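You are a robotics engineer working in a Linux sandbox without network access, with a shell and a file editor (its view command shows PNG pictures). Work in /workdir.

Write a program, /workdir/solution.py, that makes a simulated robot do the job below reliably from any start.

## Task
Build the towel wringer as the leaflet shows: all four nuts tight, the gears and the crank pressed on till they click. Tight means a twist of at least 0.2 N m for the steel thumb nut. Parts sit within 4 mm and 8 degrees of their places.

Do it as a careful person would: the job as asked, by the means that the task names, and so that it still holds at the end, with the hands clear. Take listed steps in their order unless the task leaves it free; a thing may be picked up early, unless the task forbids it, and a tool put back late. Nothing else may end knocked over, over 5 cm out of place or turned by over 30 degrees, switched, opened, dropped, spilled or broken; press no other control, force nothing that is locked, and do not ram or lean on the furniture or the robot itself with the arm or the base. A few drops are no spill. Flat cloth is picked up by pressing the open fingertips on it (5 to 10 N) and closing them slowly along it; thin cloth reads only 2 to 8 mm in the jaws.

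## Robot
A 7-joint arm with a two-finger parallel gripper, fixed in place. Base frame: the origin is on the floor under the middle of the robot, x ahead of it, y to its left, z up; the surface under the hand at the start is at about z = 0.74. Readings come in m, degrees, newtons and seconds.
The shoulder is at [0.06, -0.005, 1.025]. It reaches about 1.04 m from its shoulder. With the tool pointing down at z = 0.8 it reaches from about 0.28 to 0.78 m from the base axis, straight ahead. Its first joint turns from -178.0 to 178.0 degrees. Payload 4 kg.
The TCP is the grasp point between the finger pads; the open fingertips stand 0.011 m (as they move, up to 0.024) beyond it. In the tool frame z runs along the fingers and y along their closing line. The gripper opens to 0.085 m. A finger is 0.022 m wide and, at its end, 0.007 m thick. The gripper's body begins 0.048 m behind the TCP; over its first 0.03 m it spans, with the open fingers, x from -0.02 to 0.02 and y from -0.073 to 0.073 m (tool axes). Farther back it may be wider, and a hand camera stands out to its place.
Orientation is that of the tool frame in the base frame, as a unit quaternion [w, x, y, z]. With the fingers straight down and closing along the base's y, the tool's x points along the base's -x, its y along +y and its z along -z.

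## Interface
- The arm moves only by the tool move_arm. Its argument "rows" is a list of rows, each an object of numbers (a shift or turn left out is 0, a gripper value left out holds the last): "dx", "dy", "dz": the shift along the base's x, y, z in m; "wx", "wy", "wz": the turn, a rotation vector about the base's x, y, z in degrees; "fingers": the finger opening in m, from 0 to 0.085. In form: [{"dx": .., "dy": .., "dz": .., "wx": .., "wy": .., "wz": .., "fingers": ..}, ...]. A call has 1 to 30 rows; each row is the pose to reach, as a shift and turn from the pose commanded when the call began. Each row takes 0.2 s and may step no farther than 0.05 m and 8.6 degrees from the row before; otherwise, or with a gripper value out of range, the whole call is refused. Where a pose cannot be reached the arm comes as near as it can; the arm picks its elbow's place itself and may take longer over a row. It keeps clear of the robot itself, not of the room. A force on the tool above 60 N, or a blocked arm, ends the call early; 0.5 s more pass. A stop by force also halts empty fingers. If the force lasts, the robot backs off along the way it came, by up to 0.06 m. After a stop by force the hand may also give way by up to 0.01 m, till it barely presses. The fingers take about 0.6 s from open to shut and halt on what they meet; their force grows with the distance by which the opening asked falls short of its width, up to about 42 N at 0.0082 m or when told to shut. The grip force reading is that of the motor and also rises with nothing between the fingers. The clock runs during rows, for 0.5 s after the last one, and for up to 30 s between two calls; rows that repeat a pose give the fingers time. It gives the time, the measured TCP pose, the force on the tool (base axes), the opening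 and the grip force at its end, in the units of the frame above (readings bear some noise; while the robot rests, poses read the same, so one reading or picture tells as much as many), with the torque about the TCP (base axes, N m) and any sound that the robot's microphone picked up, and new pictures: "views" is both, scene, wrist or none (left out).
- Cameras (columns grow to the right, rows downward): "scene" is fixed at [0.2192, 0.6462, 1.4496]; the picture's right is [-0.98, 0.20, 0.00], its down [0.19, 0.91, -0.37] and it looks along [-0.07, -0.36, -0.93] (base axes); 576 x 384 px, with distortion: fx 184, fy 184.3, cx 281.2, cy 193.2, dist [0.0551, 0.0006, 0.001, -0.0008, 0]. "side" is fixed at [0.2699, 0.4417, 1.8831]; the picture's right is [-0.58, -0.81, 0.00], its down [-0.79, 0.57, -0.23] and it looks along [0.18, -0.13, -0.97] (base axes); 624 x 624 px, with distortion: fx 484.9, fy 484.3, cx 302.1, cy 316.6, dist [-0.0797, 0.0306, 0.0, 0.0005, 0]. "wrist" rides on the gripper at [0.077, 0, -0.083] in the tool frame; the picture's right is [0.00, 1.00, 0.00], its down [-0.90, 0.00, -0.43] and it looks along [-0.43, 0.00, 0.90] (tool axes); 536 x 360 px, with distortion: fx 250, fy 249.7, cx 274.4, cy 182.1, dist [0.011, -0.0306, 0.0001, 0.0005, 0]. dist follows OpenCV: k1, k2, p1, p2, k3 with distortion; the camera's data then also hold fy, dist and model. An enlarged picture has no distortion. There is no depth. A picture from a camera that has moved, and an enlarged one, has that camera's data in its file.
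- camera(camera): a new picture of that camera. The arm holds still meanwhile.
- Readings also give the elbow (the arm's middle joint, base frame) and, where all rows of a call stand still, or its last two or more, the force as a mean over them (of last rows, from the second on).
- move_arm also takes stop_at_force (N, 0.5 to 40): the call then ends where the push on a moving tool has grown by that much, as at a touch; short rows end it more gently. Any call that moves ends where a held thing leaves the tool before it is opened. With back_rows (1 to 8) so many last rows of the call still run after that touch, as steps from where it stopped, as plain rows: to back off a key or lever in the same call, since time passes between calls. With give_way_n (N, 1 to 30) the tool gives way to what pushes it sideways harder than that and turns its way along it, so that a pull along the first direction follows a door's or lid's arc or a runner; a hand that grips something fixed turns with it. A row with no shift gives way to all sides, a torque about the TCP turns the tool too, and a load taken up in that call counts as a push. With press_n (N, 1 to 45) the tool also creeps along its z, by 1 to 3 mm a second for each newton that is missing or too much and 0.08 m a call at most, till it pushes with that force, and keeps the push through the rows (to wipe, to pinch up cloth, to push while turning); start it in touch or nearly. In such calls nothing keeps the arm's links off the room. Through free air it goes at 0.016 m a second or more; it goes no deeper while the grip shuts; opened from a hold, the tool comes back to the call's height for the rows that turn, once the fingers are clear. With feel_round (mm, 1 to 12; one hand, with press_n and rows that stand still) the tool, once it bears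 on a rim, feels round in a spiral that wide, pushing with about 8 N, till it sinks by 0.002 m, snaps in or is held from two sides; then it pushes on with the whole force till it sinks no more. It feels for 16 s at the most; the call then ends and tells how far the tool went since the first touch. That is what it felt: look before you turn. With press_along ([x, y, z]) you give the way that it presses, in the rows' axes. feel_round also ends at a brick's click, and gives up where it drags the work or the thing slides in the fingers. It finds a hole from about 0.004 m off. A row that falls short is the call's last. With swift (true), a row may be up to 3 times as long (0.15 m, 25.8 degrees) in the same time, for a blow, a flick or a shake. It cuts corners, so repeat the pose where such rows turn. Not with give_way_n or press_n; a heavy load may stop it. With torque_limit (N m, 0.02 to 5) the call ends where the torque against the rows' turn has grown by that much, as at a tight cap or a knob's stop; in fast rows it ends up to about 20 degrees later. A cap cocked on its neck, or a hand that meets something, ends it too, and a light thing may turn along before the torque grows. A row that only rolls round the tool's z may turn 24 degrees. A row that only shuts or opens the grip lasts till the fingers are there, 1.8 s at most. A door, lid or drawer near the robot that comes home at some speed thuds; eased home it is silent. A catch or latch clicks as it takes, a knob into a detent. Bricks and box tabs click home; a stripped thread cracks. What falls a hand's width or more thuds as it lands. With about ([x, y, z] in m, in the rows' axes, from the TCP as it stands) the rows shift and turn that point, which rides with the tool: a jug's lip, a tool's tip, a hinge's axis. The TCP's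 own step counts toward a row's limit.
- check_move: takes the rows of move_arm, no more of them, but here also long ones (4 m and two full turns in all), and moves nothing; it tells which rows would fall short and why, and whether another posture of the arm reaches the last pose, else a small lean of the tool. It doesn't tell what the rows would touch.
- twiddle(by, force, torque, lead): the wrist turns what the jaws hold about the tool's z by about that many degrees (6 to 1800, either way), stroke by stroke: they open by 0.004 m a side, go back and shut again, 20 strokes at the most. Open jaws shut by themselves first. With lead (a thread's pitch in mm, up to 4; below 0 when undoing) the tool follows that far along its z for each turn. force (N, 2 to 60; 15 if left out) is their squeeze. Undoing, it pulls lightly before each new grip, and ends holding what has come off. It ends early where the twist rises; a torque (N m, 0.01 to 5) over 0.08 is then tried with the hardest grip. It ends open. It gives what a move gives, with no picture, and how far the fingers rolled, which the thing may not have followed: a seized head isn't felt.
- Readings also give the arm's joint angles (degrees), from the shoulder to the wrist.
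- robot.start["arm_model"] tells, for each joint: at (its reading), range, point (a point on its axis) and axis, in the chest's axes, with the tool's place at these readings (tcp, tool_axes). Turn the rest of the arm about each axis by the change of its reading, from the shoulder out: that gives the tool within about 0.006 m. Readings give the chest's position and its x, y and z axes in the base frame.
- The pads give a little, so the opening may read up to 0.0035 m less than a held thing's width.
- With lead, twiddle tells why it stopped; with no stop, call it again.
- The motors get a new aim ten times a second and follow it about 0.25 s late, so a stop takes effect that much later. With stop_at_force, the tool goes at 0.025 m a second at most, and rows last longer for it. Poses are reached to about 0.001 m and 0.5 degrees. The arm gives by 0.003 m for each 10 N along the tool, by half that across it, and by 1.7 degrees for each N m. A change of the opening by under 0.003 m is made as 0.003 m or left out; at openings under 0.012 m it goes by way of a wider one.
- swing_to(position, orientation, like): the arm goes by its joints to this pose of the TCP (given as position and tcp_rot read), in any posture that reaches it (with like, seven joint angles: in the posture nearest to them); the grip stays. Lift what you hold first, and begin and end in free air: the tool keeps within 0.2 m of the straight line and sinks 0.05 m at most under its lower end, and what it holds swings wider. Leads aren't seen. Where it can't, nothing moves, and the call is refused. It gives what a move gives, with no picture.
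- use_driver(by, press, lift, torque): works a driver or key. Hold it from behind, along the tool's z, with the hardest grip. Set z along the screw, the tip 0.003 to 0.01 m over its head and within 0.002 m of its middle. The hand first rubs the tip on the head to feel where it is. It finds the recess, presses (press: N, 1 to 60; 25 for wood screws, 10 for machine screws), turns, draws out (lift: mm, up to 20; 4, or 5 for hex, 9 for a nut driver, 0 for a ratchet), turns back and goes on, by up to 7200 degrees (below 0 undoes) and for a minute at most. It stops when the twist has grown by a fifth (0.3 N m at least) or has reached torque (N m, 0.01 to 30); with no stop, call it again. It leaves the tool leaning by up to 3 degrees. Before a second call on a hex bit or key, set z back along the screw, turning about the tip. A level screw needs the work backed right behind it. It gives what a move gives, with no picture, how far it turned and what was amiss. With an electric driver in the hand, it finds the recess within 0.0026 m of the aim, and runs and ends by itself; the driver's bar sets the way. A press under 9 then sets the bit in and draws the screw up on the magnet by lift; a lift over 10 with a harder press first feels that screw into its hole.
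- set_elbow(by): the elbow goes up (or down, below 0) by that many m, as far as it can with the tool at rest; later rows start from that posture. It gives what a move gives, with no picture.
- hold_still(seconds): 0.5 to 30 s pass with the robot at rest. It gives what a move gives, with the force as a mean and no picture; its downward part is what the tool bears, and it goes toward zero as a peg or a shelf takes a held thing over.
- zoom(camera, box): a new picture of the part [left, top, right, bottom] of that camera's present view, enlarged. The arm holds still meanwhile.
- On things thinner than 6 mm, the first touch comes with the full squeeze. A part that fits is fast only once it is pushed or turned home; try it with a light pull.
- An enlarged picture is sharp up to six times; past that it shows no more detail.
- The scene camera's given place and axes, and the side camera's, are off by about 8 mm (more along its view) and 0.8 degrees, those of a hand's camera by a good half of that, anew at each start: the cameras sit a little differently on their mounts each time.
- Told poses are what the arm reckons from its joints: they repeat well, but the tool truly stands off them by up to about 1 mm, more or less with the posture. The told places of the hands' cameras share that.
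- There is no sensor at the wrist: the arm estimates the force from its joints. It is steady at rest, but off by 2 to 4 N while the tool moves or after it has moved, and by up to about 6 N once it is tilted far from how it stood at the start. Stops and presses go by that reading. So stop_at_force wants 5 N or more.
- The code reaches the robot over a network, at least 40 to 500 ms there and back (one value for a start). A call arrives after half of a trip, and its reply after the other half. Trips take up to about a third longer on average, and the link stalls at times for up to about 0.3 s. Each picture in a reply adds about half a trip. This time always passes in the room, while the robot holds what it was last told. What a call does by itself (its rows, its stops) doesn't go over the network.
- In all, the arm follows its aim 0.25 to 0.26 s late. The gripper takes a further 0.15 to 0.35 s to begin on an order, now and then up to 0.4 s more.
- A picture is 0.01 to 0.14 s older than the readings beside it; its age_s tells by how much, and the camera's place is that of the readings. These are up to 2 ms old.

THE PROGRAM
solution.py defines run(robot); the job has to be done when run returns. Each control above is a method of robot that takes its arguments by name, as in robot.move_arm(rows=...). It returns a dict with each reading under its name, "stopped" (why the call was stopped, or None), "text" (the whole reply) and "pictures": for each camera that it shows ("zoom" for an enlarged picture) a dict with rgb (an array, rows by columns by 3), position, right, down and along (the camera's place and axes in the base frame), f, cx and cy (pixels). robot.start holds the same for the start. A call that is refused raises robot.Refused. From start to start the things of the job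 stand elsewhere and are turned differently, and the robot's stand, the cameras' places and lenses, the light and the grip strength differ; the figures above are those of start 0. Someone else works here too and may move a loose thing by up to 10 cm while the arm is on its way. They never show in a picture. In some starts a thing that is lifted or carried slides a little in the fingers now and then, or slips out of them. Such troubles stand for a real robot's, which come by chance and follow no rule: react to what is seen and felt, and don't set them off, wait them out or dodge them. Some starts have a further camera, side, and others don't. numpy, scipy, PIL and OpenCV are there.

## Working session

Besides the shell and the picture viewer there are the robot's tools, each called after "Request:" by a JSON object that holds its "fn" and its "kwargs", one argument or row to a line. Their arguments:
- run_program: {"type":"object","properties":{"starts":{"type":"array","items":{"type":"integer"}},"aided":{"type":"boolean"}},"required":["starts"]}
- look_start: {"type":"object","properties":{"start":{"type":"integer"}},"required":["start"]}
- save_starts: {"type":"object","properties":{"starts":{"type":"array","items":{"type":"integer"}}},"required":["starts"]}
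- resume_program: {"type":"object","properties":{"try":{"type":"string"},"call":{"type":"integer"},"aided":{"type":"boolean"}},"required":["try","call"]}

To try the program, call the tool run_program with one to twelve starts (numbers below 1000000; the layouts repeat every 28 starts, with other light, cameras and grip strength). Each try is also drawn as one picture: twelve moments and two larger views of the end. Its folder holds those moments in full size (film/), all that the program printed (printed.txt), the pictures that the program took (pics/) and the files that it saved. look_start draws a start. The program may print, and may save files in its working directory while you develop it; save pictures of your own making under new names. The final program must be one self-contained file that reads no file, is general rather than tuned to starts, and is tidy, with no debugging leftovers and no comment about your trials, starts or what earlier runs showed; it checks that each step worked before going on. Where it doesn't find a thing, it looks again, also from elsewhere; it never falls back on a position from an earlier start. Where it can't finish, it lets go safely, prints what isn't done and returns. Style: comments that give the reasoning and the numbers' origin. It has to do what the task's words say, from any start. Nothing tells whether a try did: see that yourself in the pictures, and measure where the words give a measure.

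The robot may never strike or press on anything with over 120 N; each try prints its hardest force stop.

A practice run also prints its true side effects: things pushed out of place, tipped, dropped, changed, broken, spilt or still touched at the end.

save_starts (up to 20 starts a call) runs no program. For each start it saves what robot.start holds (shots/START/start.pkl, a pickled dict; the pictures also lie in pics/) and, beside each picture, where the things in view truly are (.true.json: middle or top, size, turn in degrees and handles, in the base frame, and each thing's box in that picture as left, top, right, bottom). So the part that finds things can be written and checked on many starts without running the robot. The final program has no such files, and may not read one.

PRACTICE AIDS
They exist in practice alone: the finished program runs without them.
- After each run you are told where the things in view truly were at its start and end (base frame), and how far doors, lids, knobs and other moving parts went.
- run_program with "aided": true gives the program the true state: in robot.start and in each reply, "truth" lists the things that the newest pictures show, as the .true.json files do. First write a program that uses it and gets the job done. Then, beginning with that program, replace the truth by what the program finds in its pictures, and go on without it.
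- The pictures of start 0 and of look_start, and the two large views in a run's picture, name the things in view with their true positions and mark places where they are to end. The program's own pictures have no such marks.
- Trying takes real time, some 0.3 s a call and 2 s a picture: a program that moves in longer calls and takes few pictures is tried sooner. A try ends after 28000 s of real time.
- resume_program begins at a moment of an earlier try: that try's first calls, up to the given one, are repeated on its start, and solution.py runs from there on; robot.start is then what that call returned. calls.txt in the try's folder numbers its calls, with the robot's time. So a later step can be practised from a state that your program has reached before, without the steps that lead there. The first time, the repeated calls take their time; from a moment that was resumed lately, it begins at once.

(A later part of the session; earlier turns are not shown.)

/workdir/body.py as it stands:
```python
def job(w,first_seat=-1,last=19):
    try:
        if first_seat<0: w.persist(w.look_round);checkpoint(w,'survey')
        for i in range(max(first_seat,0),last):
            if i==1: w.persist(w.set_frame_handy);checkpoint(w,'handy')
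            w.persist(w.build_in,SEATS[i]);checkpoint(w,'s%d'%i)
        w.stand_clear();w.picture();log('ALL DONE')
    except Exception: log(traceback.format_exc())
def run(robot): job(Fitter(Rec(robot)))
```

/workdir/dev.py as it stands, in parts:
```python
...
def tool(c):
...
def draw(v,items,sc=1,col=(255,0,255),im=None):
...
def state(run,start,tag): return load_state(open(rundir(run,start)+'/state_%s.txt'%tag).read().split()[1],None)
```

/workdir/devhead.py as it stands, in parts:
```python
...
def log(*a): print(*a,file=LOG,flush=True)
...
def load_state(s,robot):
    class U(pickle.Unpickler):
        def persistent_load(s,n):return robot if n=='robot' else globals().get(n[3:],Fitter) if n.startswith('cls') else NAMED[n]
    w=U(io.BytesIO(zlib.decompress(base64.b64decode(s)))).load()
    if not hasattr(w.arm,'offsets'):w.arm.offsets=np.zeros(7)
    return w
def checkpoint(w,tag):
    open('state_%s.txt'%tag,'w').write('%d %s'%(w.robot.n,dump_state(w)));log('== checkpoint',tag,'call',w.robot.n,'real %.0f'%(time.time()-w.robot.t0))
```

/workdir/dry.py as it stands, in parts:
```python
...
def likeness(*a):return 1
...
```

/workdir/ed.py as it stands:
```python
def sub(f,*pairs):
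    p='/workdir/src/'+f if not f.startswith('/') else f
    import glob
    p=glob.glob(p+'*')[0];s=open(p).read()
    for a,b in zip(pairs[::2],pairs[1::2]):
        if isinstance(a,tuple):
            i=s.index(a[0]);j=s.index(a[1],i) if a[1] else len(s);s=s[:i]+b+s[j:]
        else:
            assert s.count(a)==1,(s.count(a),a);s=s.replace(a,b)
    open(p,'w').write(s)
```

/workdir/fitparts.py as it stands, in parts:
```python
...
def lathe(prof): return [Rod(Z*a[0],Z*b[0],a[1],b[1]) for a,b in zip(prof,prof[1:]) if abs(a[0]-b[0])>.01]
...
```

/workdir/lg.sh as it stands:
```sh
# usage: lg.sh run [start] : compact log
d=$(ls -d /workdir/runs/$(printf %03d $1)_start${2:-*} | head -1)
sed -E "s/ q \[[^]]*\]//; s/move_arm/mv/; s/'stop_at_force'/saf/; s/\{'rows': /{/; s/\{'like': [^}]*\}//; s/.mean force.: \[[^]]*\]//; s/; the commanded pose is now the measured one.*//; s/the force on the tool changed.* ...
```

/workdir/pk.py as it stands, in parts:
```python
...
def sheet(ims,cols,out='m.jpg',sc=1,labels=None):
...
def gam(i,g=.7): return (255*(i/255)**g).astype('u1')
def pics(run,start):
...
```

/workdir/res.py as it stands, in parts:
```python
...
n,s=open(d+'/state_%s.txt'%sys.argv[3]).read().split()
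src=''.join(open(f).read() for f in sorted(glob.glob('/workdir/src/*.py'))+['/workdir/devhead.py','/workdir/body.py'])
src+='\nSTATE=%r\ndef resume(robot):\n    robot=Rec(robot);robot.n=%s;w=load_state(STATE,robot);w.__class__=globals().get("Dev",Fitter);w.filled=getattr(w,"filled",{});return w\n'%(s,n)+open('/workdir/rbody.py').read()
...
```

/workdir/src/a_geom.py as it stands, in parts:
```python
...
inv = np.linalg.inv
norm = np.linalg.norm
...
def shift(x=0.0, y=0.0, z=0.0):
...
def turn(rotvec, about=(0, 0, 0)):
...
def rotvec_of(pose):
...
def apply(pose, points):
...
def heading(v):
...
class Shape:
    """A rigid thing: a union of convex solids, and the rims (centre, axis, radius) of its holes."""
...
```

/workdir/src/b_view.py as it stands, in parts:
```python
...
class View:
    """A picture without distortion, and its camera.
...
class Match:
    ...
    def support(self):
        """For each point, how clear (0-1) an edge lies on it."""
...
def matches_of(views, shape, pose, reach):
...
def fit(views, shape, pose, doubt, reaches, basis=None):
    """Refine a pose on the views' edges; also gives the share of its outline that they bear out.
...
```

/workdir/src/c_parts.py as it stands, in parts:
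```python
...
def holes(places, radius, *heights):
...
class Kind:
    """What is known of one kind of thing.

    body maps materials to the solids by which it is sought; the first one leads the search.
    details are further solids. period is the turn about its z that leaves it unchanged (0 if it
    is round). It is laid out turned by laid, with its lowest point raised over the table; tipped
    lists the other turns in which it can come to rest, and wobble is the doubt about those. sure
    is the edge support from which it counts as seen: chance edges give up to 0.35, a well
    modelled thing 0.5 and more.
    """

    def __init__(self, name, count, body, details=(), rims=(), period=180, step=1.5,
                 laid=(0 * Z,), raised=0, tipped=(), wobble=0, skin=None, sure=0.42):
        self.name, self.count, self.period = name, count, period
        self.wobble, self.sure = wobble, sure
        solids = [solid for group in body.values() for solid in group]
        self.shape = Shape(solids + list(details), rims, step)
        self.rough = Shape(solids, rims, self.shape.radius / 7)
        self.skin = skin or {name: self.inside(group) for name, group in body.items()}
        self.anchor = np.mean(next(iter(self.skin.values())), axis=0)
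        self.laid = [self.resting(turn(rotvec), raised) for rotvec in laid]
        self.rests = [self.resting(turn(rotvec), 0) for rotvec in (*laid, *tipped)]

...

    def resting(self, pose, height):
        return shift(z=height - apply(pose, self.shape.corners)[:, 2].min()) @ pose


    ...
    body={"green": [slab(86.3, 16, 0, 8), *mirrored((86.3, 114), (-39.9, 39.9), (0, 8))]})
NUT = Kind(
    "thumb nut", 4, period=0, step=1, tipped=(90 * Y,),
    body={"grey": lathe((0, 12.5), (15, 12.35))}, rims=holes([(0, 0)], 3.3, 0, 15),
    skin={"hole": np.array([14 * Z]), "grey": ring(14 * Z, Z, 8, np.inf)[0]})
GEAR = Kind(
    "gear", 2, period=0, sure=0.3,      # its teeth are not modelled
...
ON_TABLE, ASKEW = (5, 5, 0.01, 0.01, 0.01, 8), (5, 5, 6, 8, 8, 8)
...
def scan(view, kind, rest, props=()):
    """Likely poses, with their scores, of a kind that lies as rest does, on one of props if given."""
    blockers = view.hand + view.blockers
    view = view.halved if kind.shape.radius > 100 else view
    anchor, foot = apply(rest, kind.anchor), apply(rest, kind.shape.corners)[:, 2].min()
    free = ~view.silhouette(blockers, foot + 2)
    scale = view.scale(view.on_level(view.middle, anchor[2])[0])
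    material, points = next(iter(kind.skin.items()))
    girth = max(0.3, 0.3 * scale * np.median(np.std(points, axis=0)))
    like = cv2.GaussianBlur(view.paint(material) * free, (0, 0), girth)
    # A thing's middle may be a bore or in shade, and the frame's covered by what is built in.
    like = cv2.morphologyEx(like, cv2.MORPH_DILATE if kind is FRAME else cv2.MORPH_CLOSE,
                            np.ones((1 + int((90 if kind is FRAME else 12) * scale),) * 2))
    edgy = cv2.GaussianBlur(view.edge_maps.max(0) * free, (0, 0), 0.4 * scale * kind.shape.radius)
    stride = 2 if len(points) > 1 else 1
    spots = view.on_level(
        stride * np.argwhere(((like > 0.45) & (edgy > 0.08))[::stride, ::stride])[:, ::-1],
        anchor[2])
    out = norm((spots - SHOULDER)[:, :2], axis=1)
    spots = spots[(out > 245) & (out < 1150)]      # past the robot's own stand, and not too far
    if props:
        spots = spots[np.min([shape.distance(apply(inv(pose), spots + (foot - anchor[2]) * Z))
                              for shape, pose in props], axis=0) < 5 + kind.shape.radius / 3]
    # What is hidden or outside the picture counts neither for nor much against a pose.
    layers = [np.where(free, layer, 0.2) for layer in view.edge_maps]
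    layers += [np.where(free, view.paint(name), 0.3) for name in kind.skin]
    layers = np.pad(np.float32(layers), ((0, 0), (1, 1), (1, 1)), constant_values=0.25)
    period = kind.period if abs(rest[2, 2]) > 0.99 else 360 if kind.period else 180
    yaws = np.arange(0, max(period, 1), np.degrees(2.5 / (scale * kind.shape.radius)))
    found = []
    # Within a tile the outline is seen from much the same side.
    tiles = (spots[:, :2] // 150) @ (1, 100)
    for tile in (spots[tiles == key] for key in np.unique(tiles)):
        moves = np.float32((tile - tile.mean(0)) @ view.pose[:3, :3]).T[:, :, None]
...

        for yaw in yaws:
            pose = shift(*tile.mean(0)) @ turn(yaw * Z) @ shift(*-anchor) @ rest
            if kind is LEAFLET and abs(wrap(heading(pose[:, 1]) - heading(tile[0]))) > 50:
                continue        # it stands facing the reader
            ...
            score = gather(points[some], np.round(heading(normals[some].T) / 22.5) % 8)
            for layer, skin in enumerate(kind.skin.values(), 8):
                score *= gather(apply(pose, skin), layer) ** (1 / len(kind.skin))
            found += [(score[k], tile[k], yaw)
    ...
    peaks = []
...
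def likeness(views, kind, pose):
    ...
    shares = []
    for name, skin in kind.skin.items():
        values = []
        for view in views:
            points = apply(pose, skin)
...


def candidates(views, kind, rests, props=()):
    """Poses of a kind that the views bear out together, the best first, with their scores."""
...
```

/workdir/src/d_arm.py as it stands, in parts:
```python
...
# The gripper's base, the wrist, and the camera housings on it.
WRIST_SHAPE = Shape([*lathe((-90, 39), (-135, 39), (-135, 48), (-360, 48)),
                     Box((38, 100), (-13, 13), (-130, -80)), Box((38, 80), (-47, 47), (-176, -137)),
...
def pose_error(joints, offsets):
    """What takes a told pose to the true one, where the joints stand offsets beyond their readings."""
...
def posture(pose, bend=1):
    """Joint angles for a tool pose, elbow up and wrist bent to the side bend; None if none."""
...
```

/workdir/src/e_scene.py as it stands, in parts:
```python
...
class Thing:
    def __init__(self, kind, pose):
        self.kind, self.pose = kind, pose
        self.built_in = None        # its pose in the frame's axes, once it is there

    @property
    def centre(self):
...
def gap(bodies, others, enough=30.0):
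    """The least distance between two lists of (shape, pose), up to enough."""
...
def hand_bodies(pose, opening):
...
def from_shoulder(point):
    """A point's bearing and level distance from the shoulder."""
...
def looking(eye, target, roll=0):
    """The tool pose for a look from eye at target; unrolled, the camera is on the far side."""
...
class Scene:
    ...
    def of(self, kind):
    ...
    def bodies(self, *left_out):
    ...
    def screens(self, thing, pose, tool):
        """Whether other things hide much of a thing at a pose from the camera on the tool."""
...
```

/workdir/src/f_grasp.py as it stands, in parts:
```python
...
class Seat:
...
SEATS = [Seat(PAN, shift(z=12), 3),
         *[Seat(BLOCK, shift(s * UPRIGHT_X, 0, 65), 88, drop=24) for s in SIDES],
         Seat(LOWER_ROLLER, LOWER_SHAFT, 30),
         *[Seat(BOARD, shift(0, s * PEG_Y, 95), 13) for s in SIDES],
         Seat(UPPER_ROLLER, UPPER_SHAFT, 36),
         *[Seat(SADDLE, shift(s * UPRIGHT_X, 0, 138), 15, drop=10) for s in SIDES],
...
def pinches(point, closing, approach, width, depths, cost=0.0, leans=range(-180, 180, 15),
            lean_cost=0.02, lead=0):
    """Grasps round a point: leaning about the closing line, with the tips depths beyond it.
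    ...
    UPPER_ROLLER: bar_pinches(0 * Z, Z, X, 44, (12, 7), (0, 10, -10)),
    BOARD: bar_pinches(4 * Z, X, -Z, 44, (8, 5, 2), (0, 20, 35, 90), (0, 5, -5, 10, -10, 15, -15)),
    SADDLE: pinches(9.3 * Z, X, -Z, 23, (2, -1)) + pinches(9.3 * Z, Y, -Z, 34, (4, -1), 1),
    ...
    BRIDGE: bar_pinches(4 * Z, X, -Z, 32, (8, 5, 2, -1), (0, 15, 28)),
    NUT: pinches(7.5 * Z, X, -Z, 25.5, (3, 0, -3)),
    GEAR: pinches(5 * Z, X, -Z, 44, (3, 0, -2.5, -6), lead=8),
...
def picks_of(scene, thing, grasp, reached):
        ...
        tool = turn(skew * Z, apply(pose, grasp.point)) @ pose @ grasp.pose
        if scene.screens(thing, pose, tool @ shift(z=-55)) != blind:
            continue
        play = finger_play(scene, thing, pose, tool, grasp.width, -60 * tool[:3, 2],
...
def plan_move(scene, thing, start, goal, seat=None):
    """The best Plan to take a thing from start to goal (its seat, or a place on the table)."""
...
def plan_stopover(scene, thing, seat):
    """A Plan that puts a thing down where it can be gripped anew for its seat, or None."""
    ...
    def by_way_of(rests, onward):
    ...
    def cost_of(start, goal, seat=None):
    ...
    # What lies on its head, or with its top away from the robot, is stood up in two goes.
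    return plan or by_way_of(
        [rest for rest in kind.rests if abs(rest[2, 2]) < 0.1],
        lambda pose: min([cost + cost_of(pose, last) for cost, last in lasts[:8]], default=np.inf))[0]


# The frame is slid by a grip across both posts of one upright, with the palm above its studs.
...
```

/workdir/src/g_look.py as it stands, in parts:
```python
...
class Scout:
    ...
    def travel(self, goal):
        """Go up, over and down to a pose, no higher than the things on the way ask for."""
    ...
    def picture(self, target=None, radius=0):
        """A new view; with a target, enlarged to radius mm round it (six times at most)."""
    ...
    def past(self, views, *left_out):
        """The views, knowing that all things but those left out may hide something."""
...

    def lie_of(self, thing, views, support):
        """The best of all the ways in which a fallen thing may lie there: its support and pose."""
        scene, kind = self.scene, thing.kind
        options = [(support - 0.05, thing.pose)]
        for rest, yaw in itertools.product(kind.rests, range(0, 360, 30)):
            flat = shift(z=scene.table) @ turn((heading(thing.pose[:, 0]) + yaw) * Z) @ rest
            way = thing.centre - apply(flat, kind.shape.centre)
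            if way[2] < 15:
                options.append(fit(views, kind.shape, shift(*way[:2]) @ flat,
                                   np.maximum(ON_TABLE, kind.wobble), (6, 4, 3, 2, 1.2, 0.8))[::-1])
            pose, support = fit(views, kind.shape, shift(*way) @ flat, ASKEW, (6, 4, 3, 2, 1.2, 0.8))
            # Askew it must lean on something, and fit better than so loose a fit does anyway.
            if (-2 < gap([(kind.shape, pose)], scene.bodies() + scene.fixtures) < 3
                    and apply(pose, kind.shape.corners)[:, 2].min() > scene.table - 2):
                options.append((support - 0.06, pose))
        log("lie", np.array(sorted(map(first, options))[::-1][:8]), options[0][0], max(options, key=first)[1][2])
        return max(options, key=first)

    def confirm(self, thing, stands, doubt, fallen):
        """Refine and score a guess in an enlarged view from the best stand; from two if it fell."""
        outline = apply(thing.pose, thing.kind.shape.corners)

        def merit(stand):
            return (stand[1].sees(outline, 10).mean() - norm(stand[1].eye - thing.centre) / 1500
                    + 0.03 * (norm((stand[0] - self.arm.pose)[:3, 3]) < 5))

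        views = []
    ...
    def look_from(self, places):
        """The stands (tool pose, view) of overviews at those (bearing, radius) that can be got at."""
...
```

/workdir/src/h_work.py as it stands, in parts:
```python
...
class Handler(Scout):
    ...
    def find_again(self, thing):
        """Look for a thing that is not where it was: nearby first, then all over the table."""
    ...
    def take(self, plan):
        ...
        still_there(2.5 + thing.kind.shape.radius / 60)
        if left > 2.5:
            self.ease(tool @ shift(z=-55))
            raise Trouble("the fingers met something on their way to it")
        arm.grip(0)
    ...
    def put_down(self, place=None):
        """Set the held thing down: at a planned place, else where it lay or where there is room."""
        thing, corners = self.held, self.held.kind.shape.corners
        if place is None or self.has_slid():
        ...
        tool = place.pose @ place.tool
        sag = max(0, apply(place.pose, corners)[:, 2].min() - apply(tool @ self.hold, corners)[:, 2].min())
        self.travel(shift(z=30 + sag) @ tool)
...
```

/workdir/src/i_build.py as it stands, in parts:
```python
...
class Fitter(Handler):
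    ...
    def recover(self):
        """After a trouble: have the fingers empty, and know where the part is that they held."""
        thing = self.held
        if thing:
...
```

```bash
cd /workdir && W=120 sh lg.sh 34 92 | awk '/checkpoint survey/{exit} /thumb nut/'; W=120 sh lg.sh 34 92 | awk '/checkpoint s14/{f=1} f' | grep -v '^ #' | head -12; for s in 84 85 86 88 89 91 93 94 95 96 97; do echo -n "$s: "; W=120 sh lg.sh 34 $s | awk '/checkpoint survey/{exit} /close_up thumb nut/{printf "%s ", $(NF-1)}'; echo; done; W=170 sh lg.sh 34 94 | grep -n -B3 -A1 'left the tool' | head -12; grep -n checkpoint runs/034_start94/log.txt | tail -2
```

```text
candidate thumb nut 0.61 [ 427.53 -219.12 747.64]
close_up thumb nut [ 427.53 -219.27 740.14] [ 0.01 -0.15 -0. ] [ 0. -0. -0.] 0.70 1.00
candidate thumb nut 0.58 [452.46 308.08 747.64]
close_up thumb nut [453. 308.12 740.14] [ 0.54 0.04 -0. ] [-0. -0. 0.] 0.67 1.00
candidate thumb nut 0.53 [ 329.41 -124.33 747.64]
close_up thumb nut [ 329.55 -124.52 740.14] [ 0.14 -0.19 -0. ] [-0. -0. 0.] 0.69 1.00
candidate thumb nut 0.52 [ 546.95 -256.13 747.64]
close_up thumb nut [ 547.06 -255.56 740.14] [ 0.11 0.57 -0. ] [-0. -0. 0.] 0.61 0.99
== checkpoint s14 call 604 real 2267
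take thumb nut 2.0 [ 329.55 -124.52 747.64] [ 0. 0. 28.41] [ 0. 0. -1.] 14.0 0
route 1 245.65164808380746
close_up thumb nut [ 330.14 -124.32 740.14] [ 0.59 0.2 -0. ] [-0. -0. 0.] 0.70 1.00
feel [ 0. -0. -35.] left 0.0
close_up thumb nut [ 329.94 -124.56 740.14] [-0.2 -0.24 -0. ] [ 0. -0. -0.] 0.71 0.00
gripped thumb nut 25.9 [-0.21 0.55 0.17]
feel [0. 0. 8.] left -0.2
hold [0.2 0. 0. ] [0.1 0.4 0. ] 0.67 [-0.1 0.1 -0. ] [ 0. -26.2 0. ] 0.38 
route 1 219.9999999999999
TROUBLE a move through free air ended early (stopped in row 5: the held thing left the tool
route 1 157.69682512243082
84: 0.72 0.66 0.73 0.72 
85: 0.70 0.71 0.68 0.78 
86: 0.69 0.61 0.60 0.75 
88: 0.76 0.76 0.64 0.64 
89: 0.74 0.84 0.76 0.21 0.18 0.31 0.17 0.23 0.19 0.14 0.14 0.27 0.27 0.26 
91: 0.76 0.74 0.63 0.74 
93: 0.73 0.74 0.67 0.68 
94: 0.72 0.76 0.76 0.61 
95: 0.68 0.74 0.68 0.60 
96: 0.72 0.63 0.69 0.57 
97: 0.75 0.73 0.76 0.53 
420- #256 zoom pic 98
421-hold [-0.4 -0.2 0.2] [-0. 0.4 -0.1] 0.82 [-2.1 -0.4 2.3] [1.6 2.8 0. ] 0.68 
422-route 1 250.0
423: #257 mv {11} t 657.5 [676.9 498.2 883.5] F [0.2, 1.3, -1.4] w 20.1 2.9 stopped in row 5: the held thing left the tool
424:TROUBLE a move through free air ended early (stopped in row 5: the held thing left the tool
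425- #258 mv {1} t 658.5 [676.7 497.9 883.8] F [0.0, 0.7, -2.1] w 0.0 23.2 {}
400:== checkpoint s3 call 243 real 1106
677:    w.persist(w.build_in,SEATS[i]);checkpoint(w,'s%d'%i)
```

```bash
cd /workdir && cat > rbody.py <<'E'
def run(robot):
    w=resume(robot);w.arm.reply=robot.start;w.arm.aim=w.arm.pose
    t=[t for t in w.scene.of(NUT) if t.built_in is None][0];w.scene.things.remove(t)
    c=np.array([349,-104,747.])
    try:
        bearing, radius = from_shoulder(np.array([343.6,-129.8,800]))
        for aside in (12,-8):
            w.look_from([(bearing + aside, np.clip(radius - 40, 400, 720))]);w.picture(c,25)
        for side,slope in ((0,60),(60,50),(-60,50),(20,85)):
            pose=looking(c+250*(turn(side*Z)@turn(-slope*Y))[:3,0],c,0)
            if posture(pose) is not None: w.travel(pose);w.picture(c,25)
    except Exception: log(traceback.format_exc())
E
python res.py 34 92 s14
```

```text
034_start92 604
```

Request:
{"fn": "resume_program", "kwargs": {
  "try": "034_start92",
  "call": 618,
  "aided": true
}}

```text
start 92: the program ran to its end; ended at 1533 s after 13 calls; force stops 0; side effects: none; picture: runs/035_start92/film.png
truly, at the start (base frame, m): wringer frame middle [0.583, 0.232, 0.841], turned -90.0 degrees; drip pan middle [0.32, 0.301, 0.751], turned 83.0 degrees; bearing block middle [0.505, -0.008, 0.753], turned -30.0 degrees; pressure saddle middle [0.461, 0.108, 0.752], turned -125.0 degrees; coil spring middle [0.499, -0.08, 0.753], turned -110.0 degrees; bearing block middle [0.63, -0.244, 0.753], turned -103.0 degrees; pressure saddle middle [0.387, -0.059, 0.752], turned 144.0 degrees; coil spring middle [0.312, 0.132, 0.753], turned -93.0 degrees; lower roller middle [0.379, 0.546, 0.768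], turned -178.0 degrees; upper roller middle [0.459, 0.557, 0.768], turned -179.0 degrees; feed board middle [0.574, 0.578, 0.762], turned -66.0 degrees; feed board middle [0.644, 0.609, 0.762], turned -66.0 degrees; bridge middle [0.642, -0.051, 0.762], turned -102.0 degrees; steel thumb nut middle [0.453, 0.309, 0.747], turned -158.0 degrees; steel thumb nut middle [0.33, -0.124, 0.747], turned 50.0 degrees; steel thumb nut middle [0.428, -0.219, 0.747], turned -161.0 degrees
truly, at the end (base frame, m):
```

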